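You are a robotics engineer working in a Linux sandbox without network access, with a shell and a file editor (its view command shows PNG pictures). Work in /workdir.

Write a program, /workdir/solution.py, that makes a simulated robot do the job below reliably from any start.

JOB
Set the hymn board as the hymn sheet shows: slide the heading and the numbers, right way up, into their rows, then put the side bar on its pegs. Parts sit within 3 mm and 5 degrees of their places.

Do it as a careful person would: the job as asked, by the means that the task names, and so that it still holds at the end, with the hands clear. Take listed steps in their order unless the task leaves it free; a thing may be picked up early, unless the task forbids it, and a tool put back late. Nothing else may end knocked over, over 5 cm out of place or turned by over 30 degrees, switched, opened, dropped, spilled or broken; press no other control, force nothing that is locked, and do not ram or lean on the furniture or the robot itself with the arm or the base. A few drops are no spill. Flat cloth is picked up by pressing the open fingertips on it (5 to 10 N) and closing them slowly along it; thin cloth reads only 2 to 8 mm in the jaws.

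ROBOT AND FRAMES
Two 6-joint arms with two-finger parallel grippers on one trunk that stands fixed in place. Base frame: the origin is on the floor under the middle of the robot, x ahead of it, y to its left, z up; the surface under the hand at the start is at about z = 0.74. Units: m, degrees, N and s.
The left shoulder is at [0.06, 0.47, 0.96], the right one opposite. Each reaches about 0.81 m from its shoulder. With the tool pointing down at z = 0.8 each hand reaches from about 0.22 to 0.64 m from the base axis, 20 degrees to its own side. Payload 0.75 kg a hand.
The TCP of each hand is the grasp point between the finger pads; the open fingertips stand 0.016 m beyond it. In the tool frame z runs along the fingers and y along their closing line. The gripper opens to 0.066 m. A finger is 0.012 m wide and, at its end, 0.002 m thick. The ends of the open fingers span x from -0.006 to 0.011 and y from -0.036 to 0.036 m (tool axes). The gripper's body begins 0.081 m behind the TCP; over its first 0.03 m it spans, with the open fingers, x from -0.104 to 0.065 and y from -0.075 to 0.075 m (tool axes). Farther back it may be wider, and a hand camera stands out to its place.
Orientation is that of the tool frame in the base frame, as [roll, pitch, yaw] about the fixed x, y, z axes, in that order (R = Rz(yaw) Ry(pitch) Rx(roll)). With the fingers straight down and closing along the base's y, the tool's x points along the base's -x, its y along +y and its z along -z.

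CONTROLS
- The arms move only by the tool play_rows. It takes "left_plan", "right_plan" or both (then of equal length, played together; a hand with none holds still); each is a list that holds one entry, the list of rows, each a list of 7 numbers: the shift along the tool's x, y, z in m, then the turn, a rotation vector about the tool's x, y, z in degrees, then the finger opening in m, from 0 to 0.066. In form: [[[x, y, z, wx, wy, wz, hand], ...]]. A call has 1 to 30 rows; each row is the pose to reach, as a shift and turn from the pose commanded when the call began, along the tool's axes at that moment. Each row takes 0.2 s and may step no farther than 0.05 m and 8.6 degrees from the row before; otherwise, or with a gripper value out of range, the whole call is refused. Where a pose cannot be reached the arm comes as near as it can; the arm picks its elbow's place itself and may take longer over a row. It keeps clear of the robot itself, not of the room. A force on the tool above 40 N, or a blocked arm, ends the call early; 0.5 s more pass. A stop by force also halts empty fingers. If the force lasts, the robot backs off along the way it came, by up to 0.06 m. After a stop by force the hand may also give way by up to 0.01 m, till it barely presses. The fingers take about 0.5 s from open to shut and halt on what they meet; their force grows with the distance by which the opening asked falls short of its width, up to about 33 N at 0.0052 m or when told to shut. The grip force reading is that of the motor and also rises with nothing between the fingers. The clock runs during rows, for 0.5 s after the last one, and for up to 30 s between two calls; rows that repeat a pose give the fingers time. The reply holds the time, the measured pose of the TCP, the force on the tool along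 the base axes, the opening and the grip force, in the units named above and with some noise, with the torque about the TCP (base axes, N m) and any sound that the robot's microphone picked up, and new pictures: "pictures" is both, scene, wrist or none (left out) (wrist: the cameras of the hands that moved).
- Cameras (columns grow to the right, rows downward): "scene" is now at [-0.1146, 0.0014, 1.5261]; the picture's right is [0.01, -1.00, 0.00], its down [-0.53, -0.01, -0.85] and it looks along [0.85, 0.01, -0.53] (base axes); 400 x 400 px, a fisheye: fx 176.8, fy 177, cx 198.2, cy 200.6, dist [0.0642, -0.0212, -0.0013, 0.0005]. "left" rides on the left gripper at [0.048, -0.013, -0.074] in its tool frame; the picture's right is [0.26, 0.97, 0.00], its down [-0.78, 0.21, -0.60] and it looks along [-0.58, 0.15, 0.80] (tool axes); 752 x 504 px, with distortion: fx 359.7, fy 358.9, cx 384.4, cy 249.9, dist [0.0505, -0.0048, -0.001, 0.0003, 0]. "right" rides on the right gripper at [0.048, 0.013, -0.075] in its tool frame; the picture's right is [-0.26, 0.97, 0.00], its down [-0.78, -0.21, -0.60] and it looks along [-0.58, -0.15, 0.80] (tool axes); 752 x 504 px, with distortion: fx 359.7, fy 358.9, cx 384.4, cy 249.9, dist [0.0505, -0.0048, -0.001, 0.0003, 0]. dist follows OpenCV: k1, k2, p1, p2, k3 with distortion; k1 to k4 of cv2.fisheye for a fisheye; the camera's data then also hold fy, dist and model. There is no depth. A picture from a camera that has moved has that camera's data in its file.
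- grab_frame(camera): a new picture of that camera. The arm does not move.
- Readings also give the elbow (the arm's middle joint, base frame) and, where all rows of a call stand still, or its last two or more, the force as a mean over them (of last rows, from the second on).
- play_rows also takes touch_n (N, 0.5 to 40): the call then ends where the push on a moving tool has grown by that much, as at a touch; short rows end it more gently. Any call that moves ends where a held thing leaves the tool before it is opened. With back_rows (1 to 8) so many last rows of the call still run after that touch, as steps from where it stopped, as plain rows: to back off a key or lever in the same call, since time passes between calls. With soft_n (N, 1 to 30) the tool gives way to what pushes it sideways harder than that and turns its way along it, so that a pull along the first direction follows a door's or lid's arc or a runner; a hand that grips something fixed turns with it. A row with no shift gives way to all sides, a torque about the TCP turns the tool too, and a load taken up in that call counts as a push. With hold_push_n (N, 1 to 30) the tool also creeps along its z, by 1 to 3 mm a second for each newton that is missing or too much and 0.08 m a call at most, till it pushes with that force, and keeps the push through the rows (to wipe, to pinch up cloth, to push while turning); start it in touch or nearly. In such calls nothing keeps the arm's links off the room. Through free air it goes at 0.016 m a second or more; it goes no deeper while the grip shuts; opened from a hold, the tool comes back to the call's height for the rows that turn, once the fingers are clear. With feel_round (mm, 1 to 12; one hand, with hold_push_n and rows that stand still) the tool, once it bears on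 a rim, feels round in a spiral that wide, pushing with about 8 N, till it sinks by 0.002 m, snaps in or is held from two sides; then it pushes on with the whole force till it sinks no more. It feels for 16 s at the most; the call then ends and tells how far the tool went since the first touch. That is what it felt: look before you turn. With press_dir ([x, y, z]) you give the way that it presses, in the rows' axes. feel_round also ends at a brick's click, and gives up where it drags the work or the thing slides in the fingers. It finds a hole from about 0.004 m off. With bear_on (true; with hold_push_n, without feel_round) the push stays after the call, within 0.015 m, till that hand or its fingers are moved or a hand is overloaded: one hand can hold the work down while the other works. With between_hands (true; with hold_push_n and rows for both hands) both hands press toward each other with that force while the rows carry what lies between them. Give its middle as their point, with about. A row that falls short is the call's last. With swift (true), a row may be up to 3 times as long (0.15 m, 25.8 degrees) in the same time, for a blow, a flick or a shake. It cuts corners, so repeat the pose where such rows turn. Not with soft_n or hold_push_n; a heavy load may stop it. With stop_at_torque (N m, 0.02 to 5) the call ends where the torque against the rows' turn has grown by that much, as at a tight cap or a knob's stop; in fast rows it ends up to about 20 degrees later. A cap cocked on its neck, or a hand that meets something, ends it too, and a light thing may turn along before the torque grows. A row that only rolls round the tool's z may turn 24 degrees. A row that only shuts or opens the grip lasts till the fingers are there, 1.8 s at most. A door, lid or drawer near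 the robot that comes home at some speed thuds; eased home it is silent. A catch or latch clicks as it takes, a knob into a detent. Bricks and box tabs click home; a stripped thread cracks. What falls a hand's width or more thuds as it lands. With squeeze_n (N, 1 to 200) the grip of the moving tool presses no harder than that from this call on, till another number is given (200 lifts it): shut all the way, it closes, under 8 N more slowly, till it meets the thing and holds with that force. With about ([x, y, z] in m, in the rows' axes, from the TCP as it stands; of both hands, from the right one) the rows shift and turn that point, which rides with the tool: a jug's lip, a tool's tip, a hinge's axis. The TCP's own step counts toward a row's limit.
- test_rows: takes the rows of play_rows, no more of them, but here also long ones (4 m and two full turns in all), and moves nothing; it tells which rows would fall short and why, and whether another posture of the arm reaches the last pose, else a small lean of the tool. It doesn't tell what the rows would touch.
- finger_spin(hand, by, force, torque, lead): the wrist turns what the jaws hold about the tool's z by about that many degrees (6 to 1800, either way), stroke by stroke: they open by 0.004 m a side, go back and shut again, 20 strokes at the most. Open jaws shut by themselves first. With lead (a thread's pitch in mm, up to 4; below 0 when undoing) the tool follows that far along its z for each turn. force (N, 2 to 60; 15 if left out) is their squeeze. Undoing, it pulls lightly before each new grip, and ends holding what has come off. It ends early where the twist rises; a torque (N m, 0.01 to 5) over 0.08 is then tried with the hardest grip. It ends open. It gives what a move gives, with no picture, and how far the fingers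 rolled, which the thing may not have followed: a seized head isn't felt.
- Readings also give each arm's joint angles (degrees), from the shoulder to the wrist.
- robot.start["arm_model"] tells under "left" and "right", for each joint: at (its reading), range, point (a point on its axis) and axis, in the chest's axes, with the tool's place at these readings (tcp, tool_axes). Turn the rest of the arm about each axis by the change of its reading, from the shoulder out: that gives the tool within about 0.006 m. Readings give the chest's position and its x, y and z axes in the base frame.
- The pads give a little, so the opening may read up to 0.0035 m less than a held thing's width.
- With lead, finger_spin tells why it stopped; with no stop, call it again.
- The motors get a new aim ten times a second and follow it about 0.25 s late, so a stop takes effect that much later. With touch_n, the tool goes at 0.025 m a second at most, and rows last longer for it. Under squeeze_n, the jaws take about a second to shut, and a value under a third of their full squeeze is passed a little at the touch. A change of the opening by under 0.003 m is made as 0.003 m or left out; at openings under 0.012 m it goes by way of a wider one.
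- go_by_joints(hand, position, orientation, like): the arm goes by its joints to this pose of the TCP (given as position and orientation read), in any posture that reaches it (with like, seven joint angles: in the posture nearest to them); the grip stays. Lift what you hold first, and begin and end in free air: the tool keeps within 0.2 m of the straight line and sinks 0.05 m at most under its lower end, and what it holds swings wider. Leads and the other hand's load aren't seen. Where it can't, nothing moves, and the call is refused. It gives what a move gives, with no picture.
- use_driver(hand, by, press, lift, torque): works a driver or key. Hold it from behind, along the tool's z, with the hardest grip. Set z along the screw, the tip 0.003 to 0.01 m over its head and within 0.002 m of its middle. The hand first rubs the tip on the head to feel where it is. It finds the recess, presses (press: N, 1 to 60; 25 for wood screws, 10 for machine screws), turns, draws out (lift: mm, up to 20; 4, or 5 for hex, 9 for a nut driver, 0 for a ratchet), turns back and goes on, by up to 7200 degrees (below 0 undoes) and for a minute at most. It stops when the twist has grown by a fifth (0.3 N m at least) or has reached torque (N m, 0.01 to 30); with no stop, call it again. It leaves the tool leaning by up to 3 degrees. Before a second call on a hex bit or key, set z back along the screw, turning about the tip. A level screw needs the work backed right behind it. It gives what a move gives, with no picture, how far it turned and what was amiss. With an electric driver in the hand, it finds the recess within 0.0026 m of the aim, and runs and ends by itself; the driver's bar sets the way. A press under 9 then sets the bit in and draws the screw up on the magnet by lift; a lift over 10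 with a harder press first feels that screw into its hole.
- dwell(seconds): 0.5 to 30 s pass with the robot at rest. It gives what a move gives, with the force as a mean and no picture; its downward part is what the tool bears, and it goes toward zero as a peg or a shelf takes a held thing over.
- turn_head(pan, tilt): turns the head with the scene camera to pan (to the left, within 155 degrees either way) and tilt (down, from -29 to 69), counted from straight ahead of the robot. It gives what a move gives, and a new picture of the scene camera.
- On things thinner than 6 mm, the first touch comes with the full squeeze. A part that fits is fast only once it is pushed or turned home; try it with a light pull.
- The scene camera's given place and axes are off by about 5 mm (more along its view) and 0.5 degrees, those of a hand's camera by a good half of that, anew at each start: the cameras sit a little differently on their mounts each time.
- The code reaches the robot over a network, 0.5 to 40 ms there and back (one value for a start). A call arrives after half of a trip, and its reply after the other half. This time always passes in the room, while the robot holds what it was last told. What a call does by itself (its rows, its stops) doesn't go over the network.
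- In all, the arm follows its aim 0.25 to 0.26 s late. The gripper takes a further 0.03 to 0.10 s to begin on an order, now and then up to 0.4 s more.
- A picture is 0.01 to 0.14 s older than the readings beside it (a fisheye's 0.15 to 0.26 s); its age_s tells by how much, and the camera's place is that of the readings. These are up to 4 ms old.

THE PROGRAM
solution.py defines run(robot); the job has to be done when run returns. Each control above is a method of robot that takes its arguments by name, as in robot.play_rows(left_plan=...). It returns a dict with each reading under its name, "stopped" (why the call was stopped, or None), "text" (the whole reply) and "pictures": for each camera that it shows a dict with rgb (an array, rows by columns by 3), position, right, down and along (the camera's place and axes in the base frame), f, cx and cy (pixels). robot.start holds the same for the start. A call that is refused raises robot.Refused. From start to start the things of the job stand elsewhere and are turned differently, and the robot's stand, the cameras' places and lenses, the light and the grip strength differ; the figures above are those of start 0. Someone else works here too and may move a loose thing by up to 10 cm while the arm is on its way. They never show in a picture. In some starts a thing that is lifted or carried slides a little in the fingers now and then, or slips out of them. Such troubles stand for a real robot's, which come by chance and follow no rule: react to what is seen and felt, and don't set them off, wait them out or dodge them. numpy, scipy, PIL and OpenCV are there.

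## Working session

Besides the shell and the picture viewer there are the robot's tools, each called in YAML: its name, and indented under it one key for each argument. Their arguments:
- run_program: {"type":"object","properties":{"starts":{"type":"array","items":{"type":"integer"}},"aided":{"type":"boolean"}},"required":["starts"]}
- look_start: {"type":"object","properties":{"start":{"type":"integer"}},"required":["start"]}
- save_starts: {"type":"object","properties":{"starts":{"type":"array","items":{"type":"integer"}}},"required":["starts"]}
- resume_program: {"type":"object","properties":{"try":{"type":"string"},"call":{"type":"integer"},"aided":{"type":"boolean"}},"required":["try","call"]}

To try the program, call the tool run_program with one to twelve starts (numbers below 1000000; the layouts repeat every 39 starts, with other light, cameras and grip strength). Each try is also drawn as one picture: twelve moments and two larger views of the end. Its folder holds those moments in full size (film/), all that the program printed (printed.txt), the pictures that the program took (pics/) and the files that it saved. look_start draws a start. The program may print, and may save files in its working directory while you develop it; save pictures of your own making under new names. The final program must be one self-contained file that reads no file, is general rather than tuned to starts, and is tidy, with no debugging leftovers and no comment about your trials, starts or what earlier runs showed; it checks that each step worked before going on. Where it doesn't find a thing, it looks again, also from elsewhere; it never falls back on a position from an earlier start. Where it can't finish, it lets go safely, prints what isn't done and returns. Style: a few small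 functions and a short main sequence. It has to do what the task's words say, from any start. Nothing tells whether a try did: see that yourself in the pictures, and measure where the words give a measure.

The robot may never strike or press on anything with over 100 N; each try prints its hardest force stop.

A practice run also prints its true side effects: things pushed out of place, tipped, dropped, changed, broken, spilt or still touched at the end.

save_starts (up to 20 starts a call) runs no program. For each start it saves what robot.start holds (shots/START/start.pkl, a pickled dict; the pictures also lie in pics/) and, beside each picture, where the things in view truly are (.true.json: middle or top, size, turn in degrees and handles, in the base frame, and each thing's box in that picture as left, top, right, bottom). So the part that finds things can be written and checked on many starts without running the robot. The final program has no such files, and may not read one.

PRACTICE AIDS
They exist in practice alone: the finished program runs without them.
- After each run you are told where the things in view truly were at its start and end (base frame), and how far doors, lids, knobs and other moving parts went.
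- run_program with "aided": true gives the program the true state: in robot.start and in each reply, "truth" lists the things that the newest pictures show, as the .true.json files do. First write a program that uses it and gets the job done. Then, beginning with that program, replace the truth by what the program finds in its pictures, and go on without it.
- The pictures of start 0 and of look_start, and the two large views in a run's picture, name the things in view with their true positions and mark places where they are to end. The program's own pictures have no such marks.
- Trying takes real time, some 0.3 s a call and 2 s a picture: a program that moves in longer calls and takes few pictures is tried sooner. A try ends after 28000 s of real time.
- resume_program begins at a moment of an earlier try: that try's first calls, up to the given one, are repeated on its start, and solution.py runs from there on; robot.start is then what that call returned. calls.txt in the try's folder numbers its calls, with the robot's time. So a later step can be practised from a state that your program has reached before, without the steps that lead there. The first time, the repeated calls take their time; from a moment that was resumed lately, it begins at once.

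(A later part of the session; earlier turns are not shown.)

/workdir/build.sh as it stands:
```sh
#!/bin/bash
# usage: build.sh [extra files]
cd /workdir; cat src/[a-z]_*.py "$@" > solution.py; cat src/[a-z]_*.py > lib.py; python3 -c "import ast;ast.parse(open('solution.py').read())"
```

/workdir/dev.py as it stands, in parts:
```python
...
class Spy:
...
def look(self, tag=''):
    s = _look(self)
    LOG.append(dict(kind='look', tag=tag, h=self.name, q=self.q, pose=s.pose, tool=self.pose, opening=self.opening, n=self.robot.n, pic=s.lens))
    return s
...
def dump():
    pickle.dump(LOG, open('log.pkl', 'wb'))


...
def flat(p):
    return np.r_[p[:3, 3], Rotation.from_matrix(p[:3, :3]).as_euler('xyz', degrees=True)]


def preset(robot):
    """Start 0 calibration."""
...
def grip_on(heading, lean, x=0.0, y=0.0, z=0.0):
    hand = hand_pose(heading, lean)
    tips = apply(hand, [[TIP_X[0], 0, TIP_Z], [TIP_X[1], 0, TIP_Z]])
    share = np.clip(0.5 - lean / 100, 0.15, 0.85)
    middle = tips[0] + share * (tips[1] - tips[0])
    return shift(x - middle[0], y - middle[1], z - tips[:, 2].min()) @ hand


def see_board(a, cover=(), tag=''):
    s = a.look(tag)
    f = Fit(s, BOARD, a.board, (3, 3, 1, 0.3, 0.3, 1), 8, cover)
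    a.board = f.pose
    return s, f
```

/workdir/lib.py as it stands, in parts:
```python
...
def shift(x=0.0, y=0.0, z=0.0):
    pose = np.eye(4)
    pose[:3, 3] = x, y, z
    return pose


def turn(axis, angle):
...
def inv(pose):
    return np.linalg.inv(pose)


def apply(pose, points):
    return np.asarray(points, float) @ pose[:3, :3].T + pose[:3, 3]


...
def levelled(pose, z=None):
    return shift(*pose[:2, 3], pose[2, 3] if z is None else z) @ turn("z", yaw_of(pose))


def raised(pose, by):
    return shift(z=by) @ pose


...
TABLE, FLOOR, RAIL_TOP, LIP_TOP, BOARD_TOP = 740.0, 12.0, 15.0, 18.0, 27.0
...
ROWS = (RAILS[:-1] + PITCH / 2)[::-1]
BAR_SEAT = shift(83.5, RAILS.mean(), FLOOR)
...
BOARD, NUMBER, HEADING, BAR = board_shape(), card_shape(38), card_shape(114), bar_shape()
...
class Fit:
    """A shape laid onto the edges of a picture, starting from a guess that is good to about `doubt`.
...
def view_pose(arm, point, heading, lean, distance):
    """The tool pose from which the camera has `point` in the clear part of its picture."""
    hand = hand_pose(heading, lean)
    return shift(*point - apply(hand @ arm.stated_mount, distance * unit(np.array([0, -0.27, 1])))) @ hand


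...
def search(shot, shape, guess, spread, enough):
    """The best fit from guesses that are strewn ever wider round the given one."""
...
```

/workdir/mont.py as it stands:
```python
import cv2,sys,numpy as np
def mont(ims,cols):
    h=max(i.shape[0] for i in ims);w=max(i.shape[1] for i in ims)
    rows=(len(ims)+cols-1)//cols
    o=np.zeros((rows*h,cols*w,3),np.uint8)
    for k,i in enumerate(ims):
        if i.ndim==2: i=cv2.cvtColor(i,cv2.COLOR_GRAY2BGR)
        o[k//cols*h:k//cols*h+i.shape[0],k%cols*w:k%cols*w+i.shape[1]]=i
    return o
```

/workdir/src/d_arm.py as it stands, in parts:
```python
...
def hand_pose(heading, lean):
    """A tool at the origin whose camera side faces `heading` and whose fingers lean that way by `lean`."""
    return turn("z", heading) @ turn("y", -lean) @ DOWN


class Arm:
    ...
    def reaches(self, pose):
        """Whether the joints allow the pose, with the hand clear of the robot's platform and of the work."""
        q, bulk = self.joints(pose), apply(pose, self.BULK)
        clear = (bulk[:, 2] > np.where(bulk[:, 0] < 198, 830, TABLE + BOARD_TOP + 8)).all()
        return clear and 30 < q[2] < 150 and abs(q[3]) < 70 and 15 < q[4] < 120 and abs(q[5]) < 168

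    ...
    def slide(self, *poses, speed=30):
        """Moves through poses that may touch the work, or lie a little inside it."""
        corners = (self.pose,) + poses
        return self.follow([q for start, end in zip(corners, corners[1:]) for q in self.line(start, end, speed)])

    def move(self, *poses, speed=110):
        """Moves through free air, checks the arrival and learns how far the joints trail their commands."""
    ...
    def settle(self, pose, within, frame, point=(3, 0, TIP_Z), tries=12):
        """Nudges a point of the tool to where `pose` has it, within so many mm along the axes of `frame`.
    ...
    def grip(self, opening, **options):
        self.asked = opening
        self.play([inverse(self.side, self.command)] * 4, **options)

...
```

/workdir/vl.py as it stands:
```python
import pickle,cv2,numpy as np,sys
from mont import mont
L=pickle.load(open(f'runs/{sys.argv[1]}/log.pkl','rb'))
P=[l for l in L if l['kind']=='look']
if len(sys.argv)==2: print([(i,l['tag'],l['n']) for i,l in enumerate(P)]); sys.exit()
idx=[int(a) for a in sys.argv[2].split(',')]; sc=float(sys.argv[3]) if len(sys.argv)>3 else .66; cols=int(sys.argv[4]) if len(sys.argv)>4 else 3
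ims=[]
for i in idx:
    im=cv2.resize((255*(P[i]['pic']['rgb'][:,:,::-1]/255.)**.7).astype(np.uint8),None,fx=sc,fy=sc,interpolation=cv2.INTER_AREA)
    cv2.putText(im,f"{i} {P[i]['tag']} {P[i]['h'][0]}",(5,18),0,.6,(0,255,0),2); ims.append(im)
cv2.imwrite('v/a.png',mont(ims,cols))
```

View /workdir/v/a.png

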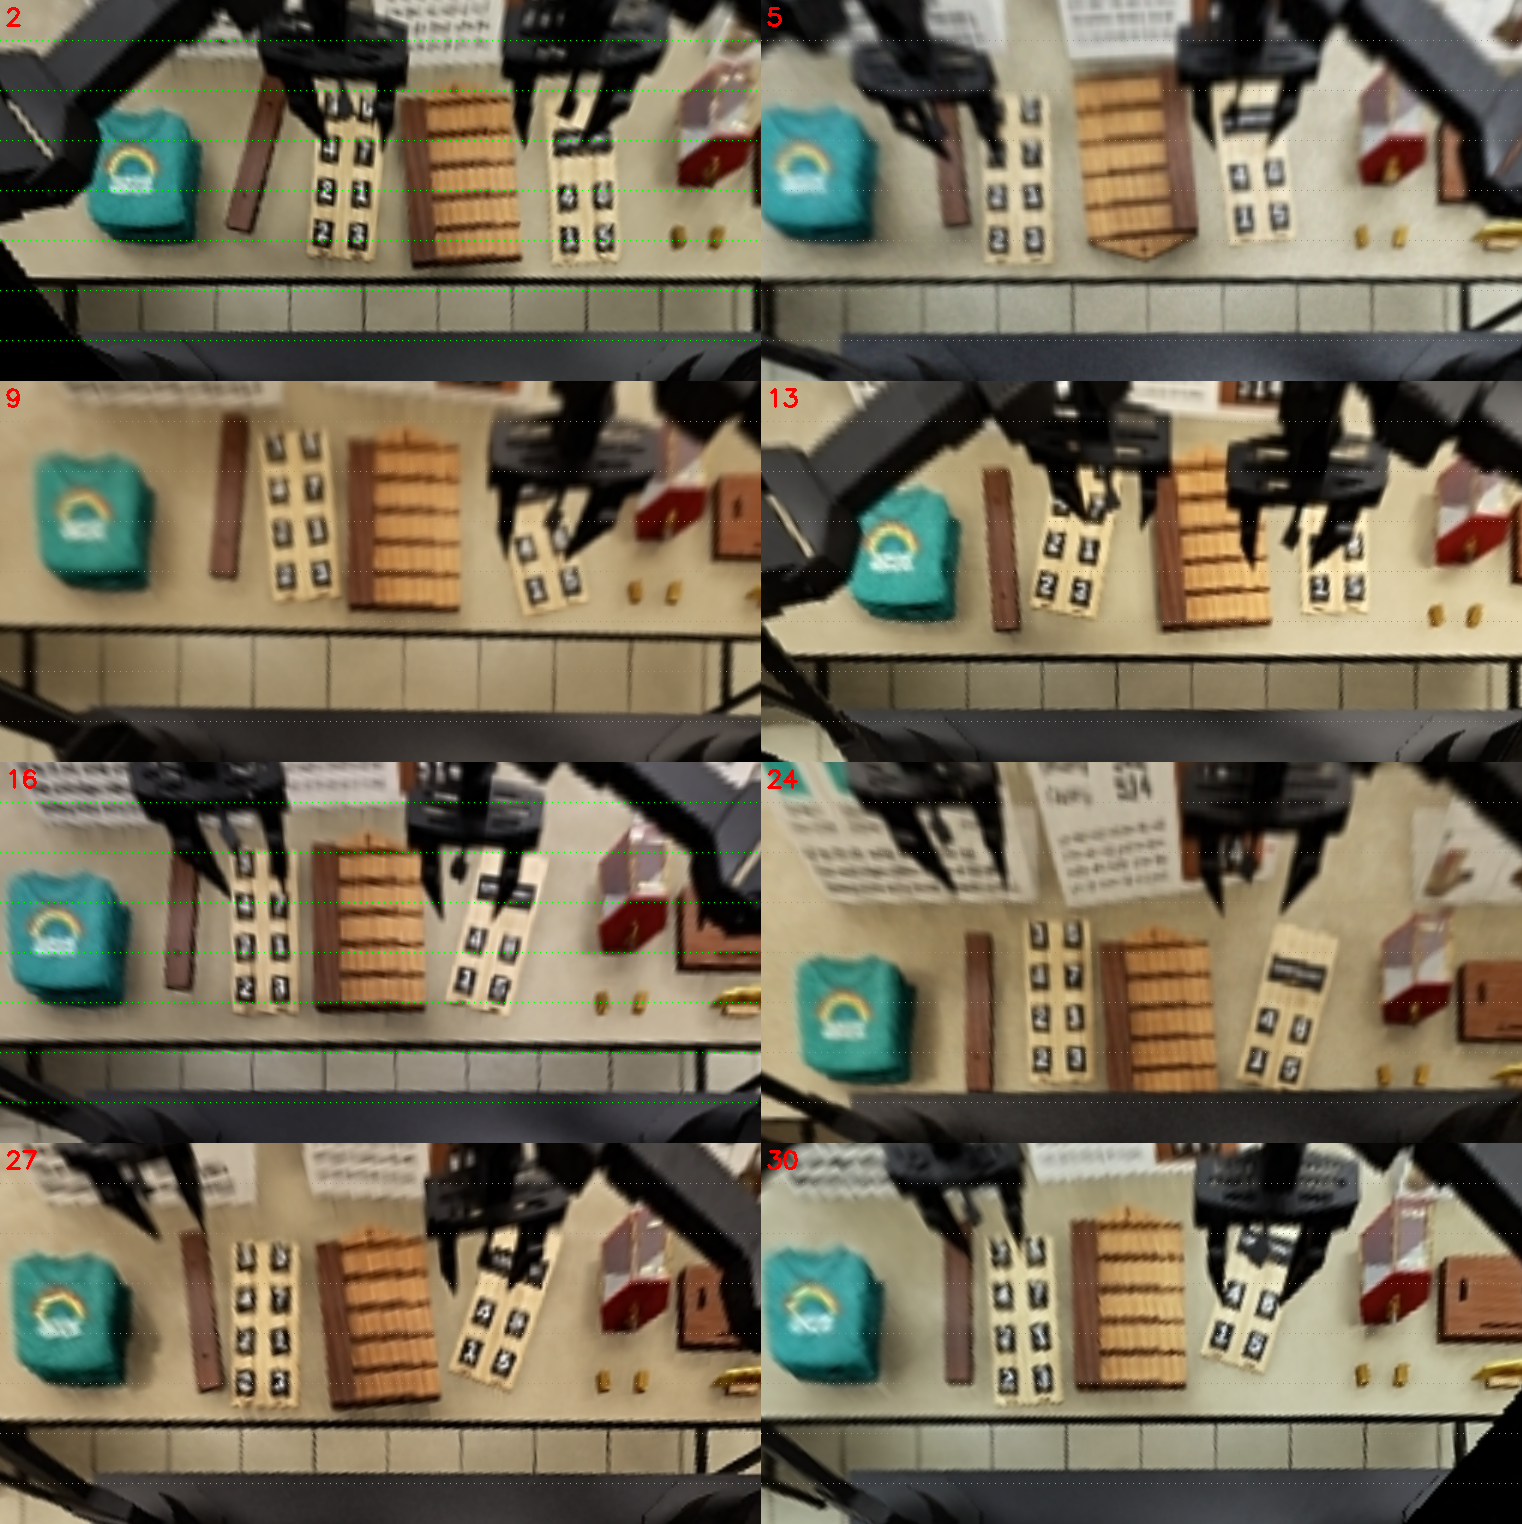

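```bash
cd /workdir && cat > x6.py <<'E'


def pick(a, shape, card, g, opening, squeeze=8):
    a.asked = opening
    a.move(raised(card @ g, 70), raised(card @ g, 25))
    f = Fit(a.look('pre'), shape, card, (5, 5, .5, .2, .2, 3), 15); card = f.pose
    print('part', f.share, f.count, flat(card))
    a.move(raised(card @ g, 1), speed=30)
    print(a.settle(card @ g, (1.5, 1.5, 0.5), card), flat(inv(card) @ a.pose @ inv(g)))
    a.grip(0, squeeze_n=squeeze)
    print('opening', a.opening, flat(inv(card) @ a.pose @ inv(g)))
    a.move(raised(a.pose, 40), speed=60)
    f = Fit(a.look('held'), shape, a.pose @ inv(g), (2, 2, 1.5, 3, 3, 2), 12)
    print('held', f.share, f.count, flat(g @ inv(a.pose) @ f.pose), a.opening)
    return inv(f.pose) @ a.pose


def drag(a, row, x0, x1, heading, lean, press):
    a.asked = 0
    p0, p1 = (a.board @ grip_on(heading, lean, x, ROWS[row], FLOOR + 3) for x in (x0, x1))
    print('drag reach', a.reaches(p0), a.reaches(p1))
    a.move(raised(a.pose, 15), raised(p0, 25), raised(p0, 5))
    a.slide(raised(p0, -press), speed=15)
    print('pressed', flat(inv(a.board) @ a.pose @ inv(grip_on(heading, lean))), a.force)
    a.slide(raised(p1, -press), speed=30)
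    print('dragged', flat(inv(a.board) @ a.pose @ inv(grip_on(heading, lean))), a.force)
    a.move(raised(a.pose, 40))
    a.grip(66)
    s, fb = see_board(a, [], 'dragged')
    print(fb.share, flat(a.board))
    return s


def run(robot):
    robot = Spy(robot)
    try:
        L, a = preset(robot)
        for pos, heading, lean in (((420, -250, 930), -90, 30), ((300, -400, 930), -40, 35), ((520, -220, 930), -120, 30)):
            a.move(shift(*pos) @ hand_pose(heading, lean)); a.look('drum')
        a.move(shift(500, -170, 900) @ hand_pose(-90, 0))
        g = pick(a, HEADING, shift(542, -150, 753) @ turn('z', -87.5), grip_on(0, -10, 30), 64)
        def nose(x, z, tilt): return a.board @ shift(x, ROWS[0], FLOOR + z) @ turn('y', -tilt) @ shift(57)
        def show(tag): print(tag, flat(inv(a.board @ shift(0, ROWS[0], FLOOR)) @ a.pose @ inv(g) @ shift(-57)), a.force)
        print('reach', a.reaches(nose(66, 0, 3) @ g), a.reaches(nose(44, 0, 1) @ g))
        a.move(nose(70, 40, 3) @ g, nose(70, 12, 3) @ g)
        s, fb = see_board(a, [(HEADING, a.pose @ inv(g))], 'over'); print(fb.share, fb.count, flat(a.board))
        a.slide(nose(68, 5, 3) @ g, speed=20)
        print(a.settle(nose(68, 4, 3) @ g, (1.5, 0.5, 1), a.board, apply(inv(g), [-57, 0, 0]))); show('above')
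        a.slide(nose(68, -1.5, 3) @ g, speed=10); show('down'); a.look('down')
        a.slide(nose(48, -1.5, 2) @ g, speed=15); show('in'); a.look('in')
        a.grip(62); a.look('open')
        a.move(raised(a.pose, 30)); a.look('up')
        s = drag(a, 0, 100, 45, 10, -30, 4)
        s = drag(a, 0, 95, 42, 10, -30, 4)
        f = Fit(s, HEADING, a.board @ shift(-2, ROWS[0], FLOOR), (5, .5, .3, .2, .2, .5), 15, [(BOARD, a.board)]); print('head', f.share, flat(inv(a.board) @ f.pose))
        g = pick(a, NUMBER, shift(434.2, -118, 753) @ turn('z', -87), grip_on(90, 20), 52)
        seat = shift(84, ROWS[2], FLOOR)
        a.move(raised(a.board @ seat @ g, 40), raised(a.board @ seat @ g, 12))
        s, fb = see_board(a, [(NUMBER, a.pose @ inv(g))], 'over')
        a.slide(raised(a.board @ seat @ g, 5), speed=20)
        a.settle(a.board @ seat @ shift(0, 2.5, 4) @ g, (1.5, 0.5, 1), a.board)
        a.slide(a.board @ seat @ shift(0, 2.5, 0) @ g, speed=10)
        print('down', flat(inv(a.board @ seat) @ a.pose @ inv(g)), a.force)
        a.grip(46); a.move(raised(a.pose, 20)); a.look('offset')
        s = drag(a, 2, 92, 45, 90, 20, 3)
        for y0, y1 in ((-10, -120), (10, 120)):
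            row = 3
            g0 = a.board @ grip_on(90, 8, 0, ROWS[row] + y0, FLOOR + 1.5)
            g1 = shift(y1 - y0) @ g0
            print('reach', a.reaches(g0), a.reaches(g1))
            a.asked = 60
            a.move(raised(g0, 40), raised(g0, 5)); a.settle(g0, (2, 2, 0.7), a.board)
            for k in range(1, 5):
                a.slide(shift((y1 - y0) * k / 4 * 0.7) @ g0, speed=25)
                print('pull', flat(a.pose)[:3] - flat(g0)[:3], a.force)
            a.slide(shift(-np.sign(y1) * 6) @ raised(a.pose, 3), raised(a.pose, 40))
            a.board = shift(np.sign(y1) * 65) @ a.board
            fb = search(a.look('pulled'), BOARD, a.board, 20, 0.6); a.board = fb.pose; print(fb.share, flat(a.board))
        a.move(raised(a.pose, 60), a.park)
        L.board = L.board @ inv(shift(448, 65.8, 740) @ turn('z', -97.5)) @ a.board
        a = L
        a.move(shift(400, 420, 900) @ hand_pose(170, 0))
        bar = shift(413, 455, 740) @ turn('z', -95)
        g = grip_on(-90, 0, 0, 0, 5)
        a.move(view_pose(a, apply(bar, [0, 0, 15]), 175, 0, 260)); f = search(a.look('bar'), BAR, bar, 15, .6); print(f.share, flat(f.pose))
        bar = levelled(f.pose, 740)
        g = pick(a, BAR, bar, grip_on(-90, -14, 0, 0, 5), 66, 30)
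        a.move(raised(a.board @ BAR_SEAT @ g, 60), raised(a.board @ BAR_SEAT @ g, 25))
        s, fb = see_board(a, [(BAR, a.pose @ inv(g))], 'barover'); print(fb.share, fb.count, flat(a.board))
        f = Fit(s, BAR, a.pose @ inv(g), (1, 3, 1.5, 3, 1, 1), 8); print(f.share, f.count, flat(g @ inv(a.pose) @ f.pose)); g = inv(f.pose) @ a.pose
        a.slide(raised(a.board @ BAR_SEAT @ g, 15), speed=20)
        print(a.settle(raised(a.board @ BAR_SEAT @ g, 14), (0.5, 0.5, 1.5), a.board), flat(inv(a.board @ BAR_SEAT) @ a.pose @ inv(g)))
        a.slide(raised(a.board @ BAR_SEAT @ g, -3), speed=10)
        print('bar down', flat(inv(a.board @ BAR_SEAT) @ a.pose @ inv(g)), a.force); a.look('bardown')
        a.grip(66); a.move(raised(a.pose, 60)); a.look('end')
    finally:
        dump()
E
./build.sh dev.py x6.py
```

```text
(no output)
```

run_program:
  starts: [0]

```text
start 0: the program crashed; ended at 30 s after 14 calls; force stops 0; side effects: none; picture: runs/017_start0/film.png
truly, at the start (base frame, m): hymn board middle [0.448, 0.061, 0.754], turned -98.0 degrees; side bar middle [0.406, 0.461, 0.747], turned 85.0 degrees; number card middle [0.377, 0.265, 0.754], turned -87.0 degrees; number card middle [0.459, 0.333, 0.754], turned -91.0 degrees; number card middle [0.459, 0.265, 0.754], turned -91.0 degrees; number card middle [0.295, 0.333, 0.754], turned -92.0 degrees; number card middle [0.541, 0.333, 0.754], turned -89.0 degrees; number card middle [0.353, -0.191, 0.754], turned -91.0 degrees; number card middle [0.295, 0.265, 0.754], turned -90.0 degrees; number card middle [0.435, -0.19, 0.754], turned -88.0 degrees; number card middle [0.377, 0.333, 0.754], turned -90.0 degrees; number card middle [0.541, 0.265, 0.754], turned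 -91.0 degrees; number card middle [0.352, -0.123, 0.754], turned -89.0 degrees; number card middle [0.434, -0.122, 0.754], turned -87.0 degrees; heading card middle [0.541, -0.154, 0.754], turned -88.0 degrees; card rest middle [0.476, -0.155, 0.746], turned -89.0 degrees
truly, at the end (base frame, m): hymn board middle [0.448, 0.061, 0.754], turned -98.0 degrees; side bar middle [0.406, 0.461, 0.747], turned 85.0 degrees; number card middle [0.377, 0.265, 0.754], turned -87.0 degrees; number card middle [0.459, 0.333, 0.754], turned -91.0 degrees; number card middle [0.459, 0.265, 0.754], turned -91.0 degrees; number card middle [0.295, 0.333, 0.754], turned -92.0 degrees; number card middle [0.541, 0.333, 0.754], turned -89.0 degrees; number card middle [0.353, -0.191, 0.754], turned -91.0 degrees; number card middle [0.295, 0.265, 0.754], turned -90.0 degrees; number card middle [0.435, -0.19, 0.754], turned -88.0 degrees; number card middle [0.377, 0.333, 0.754], turned -90.0 degrees; number card middle [0.541, 0.265, 0.754], turned -91.0 degrees; number card middle [0.352, -0.123, 0.754], turned -89.0 degrees; number card middle [0.434, -0.122, 0.754], turned -87.0 degrees; heading card middle [0.541, -0.154, 0.754], turned -88.0 degrees; card rest middle [0.476, -0.155, 0.746], turned -89.0 degrees
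Traceback (most recent call last):
  File "solution.py", line 650, in run
    a.move(shift(*pos) @ hand_pose(heading, lean)); a.look('drum')
    ~~~~~~^^^^^^^^^^^^^^^^^^^^^^^^^^^^^^^^^^^^^^^^
  File "solution.py", line 449, in move
    raise Trouble(f"the {self.name} arm did not get where it was sent")
<run_path>.Trouble: the right arm did not get where it was sent
```

```bash
cd /workdir && sed -i 's/, ((520, -220, 930), -120, 30)):/, ((470, -300, 960), -120, 25)):/' x6.py && ./build.sh dev.py x6.py
```

```text
(no output)
```

run_program:
  starts: [0]

```text
start 0: the program crashed; ended at 126 s after 87 calls; force stops 0; side effects: none; picture: runs/018_start0/film.png
truly, at the start (base frame, m): hymn board middle [0.448, 0.061, 0.754], turned -98.0 degrees; side bar middle [0.406, 0.461, 0.747], turned 85.0 degrees; number card middle [0.377, 0.265, 0.754], turned -87.0 degrees; number card middle [0.459, 0.333, 0.754], turned -91.0 degrees; number card middle [0.459, 0.265, 0.754], turned -91.0 degrees; number card middle [0.295, 0.333, 0.754], turned -92.0 degrees; number card middle [0.541, 0.333, 0.754], turned -89.0 degrees; number card middle [0.353, -0.191, 0.754], turned -91.0 degrees; number card middle [0.295, 0.265, 0.754], turned -90.0 degrees; number card middle [0.435, -0.19, 0.754], turned -88.0 degrees; number card middle [0.377, 0.333, 0.754], turned -90.0 degrees; number card middle [0.541, 0.265, 0.754], turned -91.0 degrees; number card middle [0.352, -0.123, 0.754], turned -89.0 degrees; number card middle [0.434, -0.122, 0.754], turned -87.0 degrees; heading card middle [0.541, -0.154, 0.754], turned -88.0 degrees; card rest middle [0.476, -0.155, 0.746], turned -89.0 degrees
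truly, at the end (base frame, m): hymn board middle [0.449, 0.061, 0.754], turned -98.0 degrees; side bar middle [0.406, 0.461, 0.747], turned 85.0 degrees; number card middle [0.377, 0.265, 0.754], turned -87.0 degrees; number card middle [0.459, 0.333, 0.754], turned -91.0 degrees; number card middle [0.459, 0.265, 0.754], turned -91.0 degrees; number card middle [0.295, 0.333, 0.754], turned -92.0 degrees; number card middle [0.541, 0.333, 0.754], turned -89.0 degrees; number card middle [0.295, 0.265, 0.754], turned -90.0 degrees; number card middle [0.377, 0.333, 0.754], turned -90.0 degrees; number card middle [0.541, 0.265, 0.754], turned -91.0 degrees; number card middle [0.352, -0.123, 0.754], turned -89.0 degrees; heading card middle [0.536, -0.044, 0.754], turned -98.0 degrees; card rest middle [0.418, 0.299, 0.746], turned -90.0 degrees; card rest middle [0.475, -0.155, 0.746], turned -89.0 degrees; folded teal t-shirt middle [0.408, 0.643, 0.791], turned -90.0 degrees; folded teal t-shirt middle [0.41, 0.65, 0.771], turned -89.0 degrees
part 0.9479768786127167 328 [ 542.21 -149.64  752.25   -0.02    0.02  -87.59]
False [ 0.18  0.08  0.96  0.06  0.31 -0.24]
opening 51.6 [ 0.2  -0.18  1.    0.07  0.2   0.07]
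held 0.8473520249221184 272 [-0.21  0.07 -0.46  0.15 -0.14  0.03] 51.5
reach True True
0.7112462006079028 234 [447.72  65.46 740.12  -0.08  -0.08 -97.44]
True
above [68.45 -0.15  3.47  0.14 -3.26  0.11] [10.5  8.3 -4.2]
down [68.77  0.36 -0.11  0.04 -2.87  0.1 ] [1.  0.9 1.8]
in [47.98  0.72 -1.07  0.06 -1.95 -0.23] [-12.6 -10.7   2.2]
drag reach True False
pressed [ 98.29 102.82  15.85   0.37   0.37   0.18] [-11.9  -8.5   6.3]
dragged [ 72.54 104.51  15.55   0.28   0.12  -0.5 ] [-12.8  -9.5   4.3]
0.6210268948655256 [448.13  65.63 739.99  -0.07  -0.11 -97.43]
drag reach True False
pressed [ 93.56 100.63  15.45   0.18   0.29  -0.  ] [-5.6 -3.6  7.5]
dragged [ 73.69 103.96  15.53   0.26   0.34  -0.23] [-12.5  -9.5   4.8]
0.5835351089588378 [448.07  65.84 740.2   -0.03  -0.19 -97.31]
head 0.008333333333333333 [ -2.   100.75  12.    -0.    -0.    -0.02]
part 0.9939024390243902 163 [ 434.1  -118.14  752.34    0.02   -0.02  -86.93]
True [ 0.81 -1.18  0.11 -0.13 -0.2  -0.23]
opening 37.400000000000006 [ 1.12 -1.42 -0.51 -0.22 -0.29 -0.27]
held 0.9848484848484849 130 [-0.14  1.52  1.04  0.66  0.47 -0.04] 37.400000000000006
down [ 0.69  3.91  0.88  0.12 -0.25 -0.17] [-2.4 -3.7  6.6]
drag reach True True
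pressed [ 91.95 -20.77  15.92   0.24   0.04  -0.12] [-6.1 -8.2  7.4]
dragged [ 47.57 -19.72  11.92  -0.19  -0.07  -0.12] [ -7.  -11.6   3.1]
0.742152466367713 [448.24  65.83 740.21  -0.13  -0.2  -97.38]
reach False True
Traceback (most recent call last):
  File "solution.py", line 683, in run
    a.move(raised(g0, 40), raised(g0, 5)); a.settle(g0, (2, 2, 0.7), a.board)
    ~~~~~~^^^^^^^^^^^^^^^^^^^^^^^^^^^^^^^
  File "solution.py", line 449, in move
    raise Trouble(f"the {self.name} arm did not get where it was sent")
<run_path>.Trouble: the right arm did not get where it was sent
```

```bash
cd /workdir && python3 vl.py 018_start0 && python3 vl.py 018_start0 0,1,2,5,7,9,11,15,16
```

```text
[(0, 'drum', 8), (1, 'drum', 10), (2, 'drum', 12), (3, 'pre', 15), (4, 'held', 31), (5, 'over', 33), (6, 'down', 41), (7, 'in', 43), (8, 'open', 45), (9, 'up', 47), (10, 'dragged', 55), (11, 'dragged', 63), (12, 'pre', 65), (13, 'held', 69), (14, 'over', 71), (15, 'offset', 77), (16, 'dragged', 83)]
```

View /workdir/v/a.png

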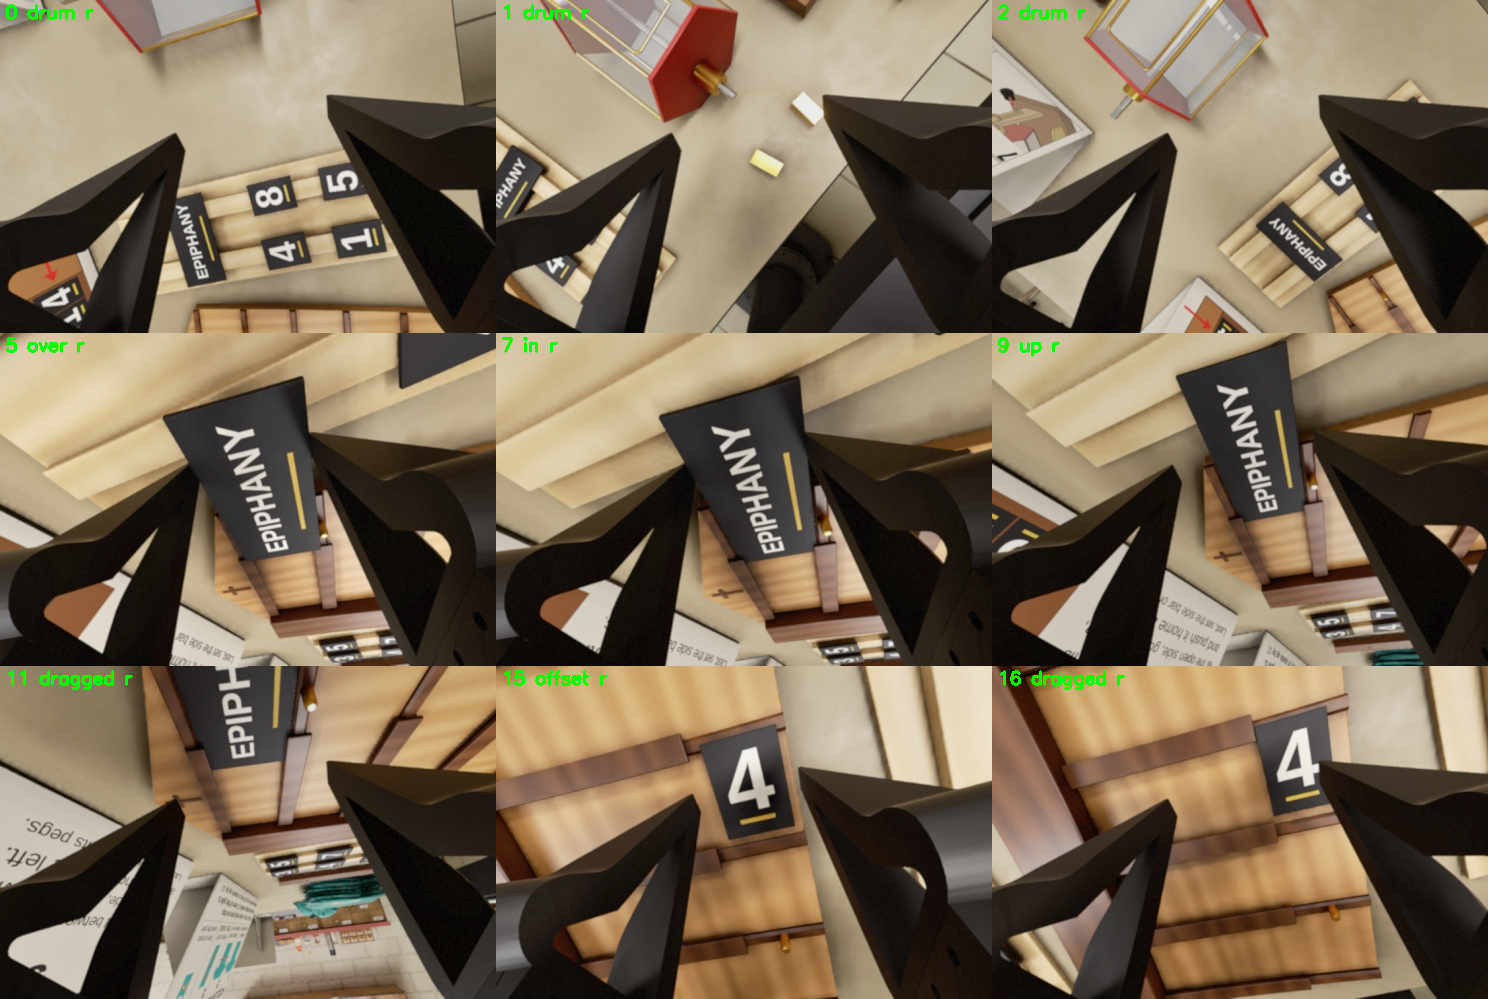

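```bash
cd /workdir && python3 - <<'E'
s=open('x6.py').read()
head=s[:s.index('def run')]
tail=s[s.index("        for y0, y1 in"):].replace("row = 3","row = 4").replace("grip_on(90, 8, 0,","grip_on(90, 5, 10,").replace("((-10, -120), (10, 120))","((-10, -90), (10, 90))").replace("np.sign(y1) * 65","np.sign(y1) * 45")
mid='''def run(robot):
    robot = Spy(robot)
    try:
        robot.start['pictures'] = {h: robot.grab_frame(camera=h)['pictures'][h] for h in ('left', 'right')}
        L, a = preset(robot)
        at = np.array([84., 3.])
        def where():
            a.asked = 66
            a.move(raised(a.pose, 30), a.board @ grip_on(90, 20, 70, ROWS[2] - 10, FLOOR + 45))
            s, fb = see_board(a, [], 'where')
            f = max((Fit(s, NUMBER, a.board @ shift(x, ROWS[2], FLOOR), (5, 2, .5, 2, 2, 2), 15, [(BOARD, a.board)]) for x in range(20, 100, 8)), key=lambda f: f.count)
            c = flat(inv(a.board @ shift(0, ROWS[2], FLOOR)) @ f.pose)
            print('card', round(f.share, 2), c, 'board', flat(a.board))
            return c[:2]
        a.move(a.board @ grip_on(90, 20, 70, ROWS[2] - 10, FLOOR + 95))
        at = where()
        for d, press, lean, op in (((0, -7), 3, 20, 0), ((-25, 0), 3, 20, 0), ((25, 0), 6, 20, 0), ((-25, 0), 3, 30, 20), ((25, 0), 10, 15, 20)):
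            a.asked = op
            p0 = a.board @ grip_on(90, lean, at[0], ROWS[2] + at[1], FLOOR + 3)
            p1 = a.board @ grip_on(90, lean, at[0] + d[0], ROWS[2] + at[1] + d[1], FLOOR + 3)
            a.move(raised(p0, 25), raised(p0, 5))
            a.slide(raised(p0, -press), speed=15); u = flat(inv(a.board) @ a.pose @ inv(grip_on(90, lean)))[:3]; f0 = a.force
            a.slide(raised(p1, -press), speed=20)
            print(d, press, a.reaches(p1), u, flat(inv(a.board) @ a.pose @ inv(grip_on(90, lean)))[:3] - u, f0, a.force)
            at = where()
'''
open('x7.py','w').write(head+mid+tail)
E
./build.sh dev.py x7.py; sed -n 74,78p runs/018_start0/calls.txt
```

```text
74 108.4 s play_rows
75 110.8 s play_rows
76 112.1 s play_rows
77 112.1 s grab_frame
78 114.7 s play_rows
```

resume_program:
  try: "018_start0"
  call: 76

```text
start 0: the program ran to its end; ended at 263 s after 94 calls; force stops 0; side effects: none; picture: runs/019_start0/film.png
truly, at the start (base frame, m): hymn board middle [0.448, 0.061, 0.754], turned -98.0 degrees; side bar middle [0.406, 0.461, 0.747], turned 85.0 degrees; number card middle [0.377, 0.265, 0.754], turned -87.0 degrees; number card middle [0.459, 0.333, 0.754], turned -91.0 degrees; number card middle [0.459, 0.265, 0.754], turned -91.0 degrees; number card middle [0.295, 0.333, 0.754], turned -92.0 degrees; number card middle [0.541, 0.333, 0.754], turned -89.0 degrees; number card middle [0.353, -0.191, 0.754], turned -91.0 degrees; number card middle [0.295, 0.265, 0.754], turned -90.0 degrees; number card middle [0.435, -0.19, 0.754], turned -88.0 degrees; number card middle [0.377, 0.333, 0.754], turned -90.0 degrees; number card middle [0.541, 0.265, 0.754], turned -91.0 degrees; number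 card middle [0.352, -0.123, 0.754], turned -89.0 degrees; number card middle [0.434, -0.122, 0.754], turned -87.0 degrees; heading card middle [0.541, -0.154, 0.754], turned -88.0 degrees; card rest middle [0.476, -0.155, 0.746], turned -89.0 degrees
truly, at the end (base frame, m): hymn board middle [0.43, 0.063, 0.754], turned -100.0 degrees; side bar middle [0.406, -0.029, 0.77], turned 86.0 degrees; number card middle [0.377, 0.265, 0.754], turned -87.0 degrees; number card middle [0.295, 0.333, 0.754], turned -92.0 degrees; number card middle [0.353, -0.192, 0.754], turned -91.0 degrees; number card middle [0.295, 0.265, 0.754], turned -90.0 degrees; number card middle [0.435, -0.191, 0.754], turned -88.0 degrees; number card middle [0.377, 0.333, 0.754], turned -90.0 degrees; number card middle [0.541, 0.265, 0.754], turned -91.0 degrees; number card middle [0.352, -0.125, 0.754], turned -89.0 degrees; number card middle [0.403, -0.07, 0.741], turned -97.0 degrees; heading card middle [0.515, -0.044, 0.754], turned -100.0 degrees; card rest middle [0.476, -0.157, 0.746], turned -89.0 degrees; brass keeper middle [0.297, -0.39, 0.748], turned -82.0 degrees; brass keeper middle [0.297, -0.465, 0.748], turned -98.0 degrees; ticket drum middle [0.471, -0.425, 0.795], turned 180.0 degrees
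card 0.83 [84.33  4.29  0.7   2.14  0.49 -0.32] board [447.93  64.98 740.35  -0.09  -0.1  -97.36]
(0, -7) 3 True [ 82.61 -14.97  16.61] [ 0.48 -7.36 -0.22] [ -5.3 -10.2   5.5] [ 2.5  4.1 -2.5]
card 0.84 [83.37  3.67  0.61  2.42  0.33  0.21] board [448.14  65.39 740.24  -0.08  -0.14 -97.37]
(-25, 0) 3 True [ 80.59 -14.97  16.89] [-23.05  -2.25  -4.6 ] [-1.8 -2.7  5.9] [ -6.  -12.2   2.3]
card 0.2 [84.81  1.92  0.02  0.09 -0.02 -0.12] board [447.99  65.08 740.32  -0.06  -0.11 -97.4 ]
(25, 0) 6 True [ 83.58 -17.61  11.93] [23.1  -2.54 -0.  ] [-4.7 -8.4  5.8] [ 4.6 10.7 -2.8]
card 0.16 [84.98  1.93  0.01  0.04  0.06 -0.08] board [448.06  65.42 740.1   -0.09  -0.12 -97.38]
(-25, 0) 3 True [ 85.62 -19.69  12.21] [-25.33   0.6    0.58] [-2.8 -3.2  3.4] [ -4.9 -11.2   2.3]
card 0.18 [84.48  1.91 -0.01 -0.04  0.31  0.01] board [448.03  65.57 740.26  -0.07  -0.11 -97.39]
(25, 0) 10 True [ 81.57 -16.72  11.95] [22.71 -3.73 -0.21] [-5.8 -8.3  7.2] [ 6.8 10.2 -1.7]
card 0.18 [84.96  1.92  0.01  0.06 -0.06 -0.09] board [448.11  65.5  740.14  -0.07  -0.14 -97.38]
reach True False
pull [-7.78 -1.39  0.38] [ 8.1 17.2 -4.1]
pull [-9.29 -5.37  1.48] [ 6.7  9.1 -3.6]
pull [-18.47  -6.69   3.67] [ 8.6 13.2 -2.5]
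pull [-29.68  -7.42   3.63] [ 9.7 11.6 -1.4]
0.36597938144329895 [415.21  69.13 739.67  -0.15   0.21 -99.33]
reach True False
pull [10.93  1.89 -1.15] [ -6.5 -14.4   1.5]
pull [21.46  2.88 -0.93] [ -8.  -14.9   2.7]
pull [21.47  3.29 -0.93] [-2.8  2.4  3.1]
pull [22.28  6.01  1.15] [-5.   0.6 -4.3]
0.4074074074074074 [442.71  64.73 739.18  -0.27   0.23 -99.28]
0.8040540540540541 [409.96 459.85 743.84  -0.56  -0.23 -94.73]
part 0.9087136929460581 219 [410.35 460.25 741.8    0.19   0.07 -94.88]
True [ 0.1  -0.02 -0.05 -0.02  0.11  0.06]
opening 48.599999999999994 [ 0.11 -0.02 -0.05 -0.02  0.2   0.08]
held 0.8705357142857143 195 [ 0.49 -0.09  0.27  0.11 -0.12  0.02] 48.599999999999994
0.3197278911564626 47 [443.53  62.26 738.8   -0.28   0.31 -98.94]
0.547085201793722 122 [ 0.18 -0.62  0.24  0.06 -0.59 -0.  ]
False [ 1.28  1.42 17.35  0.57 -0.18 -0.3 ]
bar down [ 4.59  3.49 17.38  1.09 -1.15 -0.45] [-3.5  4.1 20.2]
```

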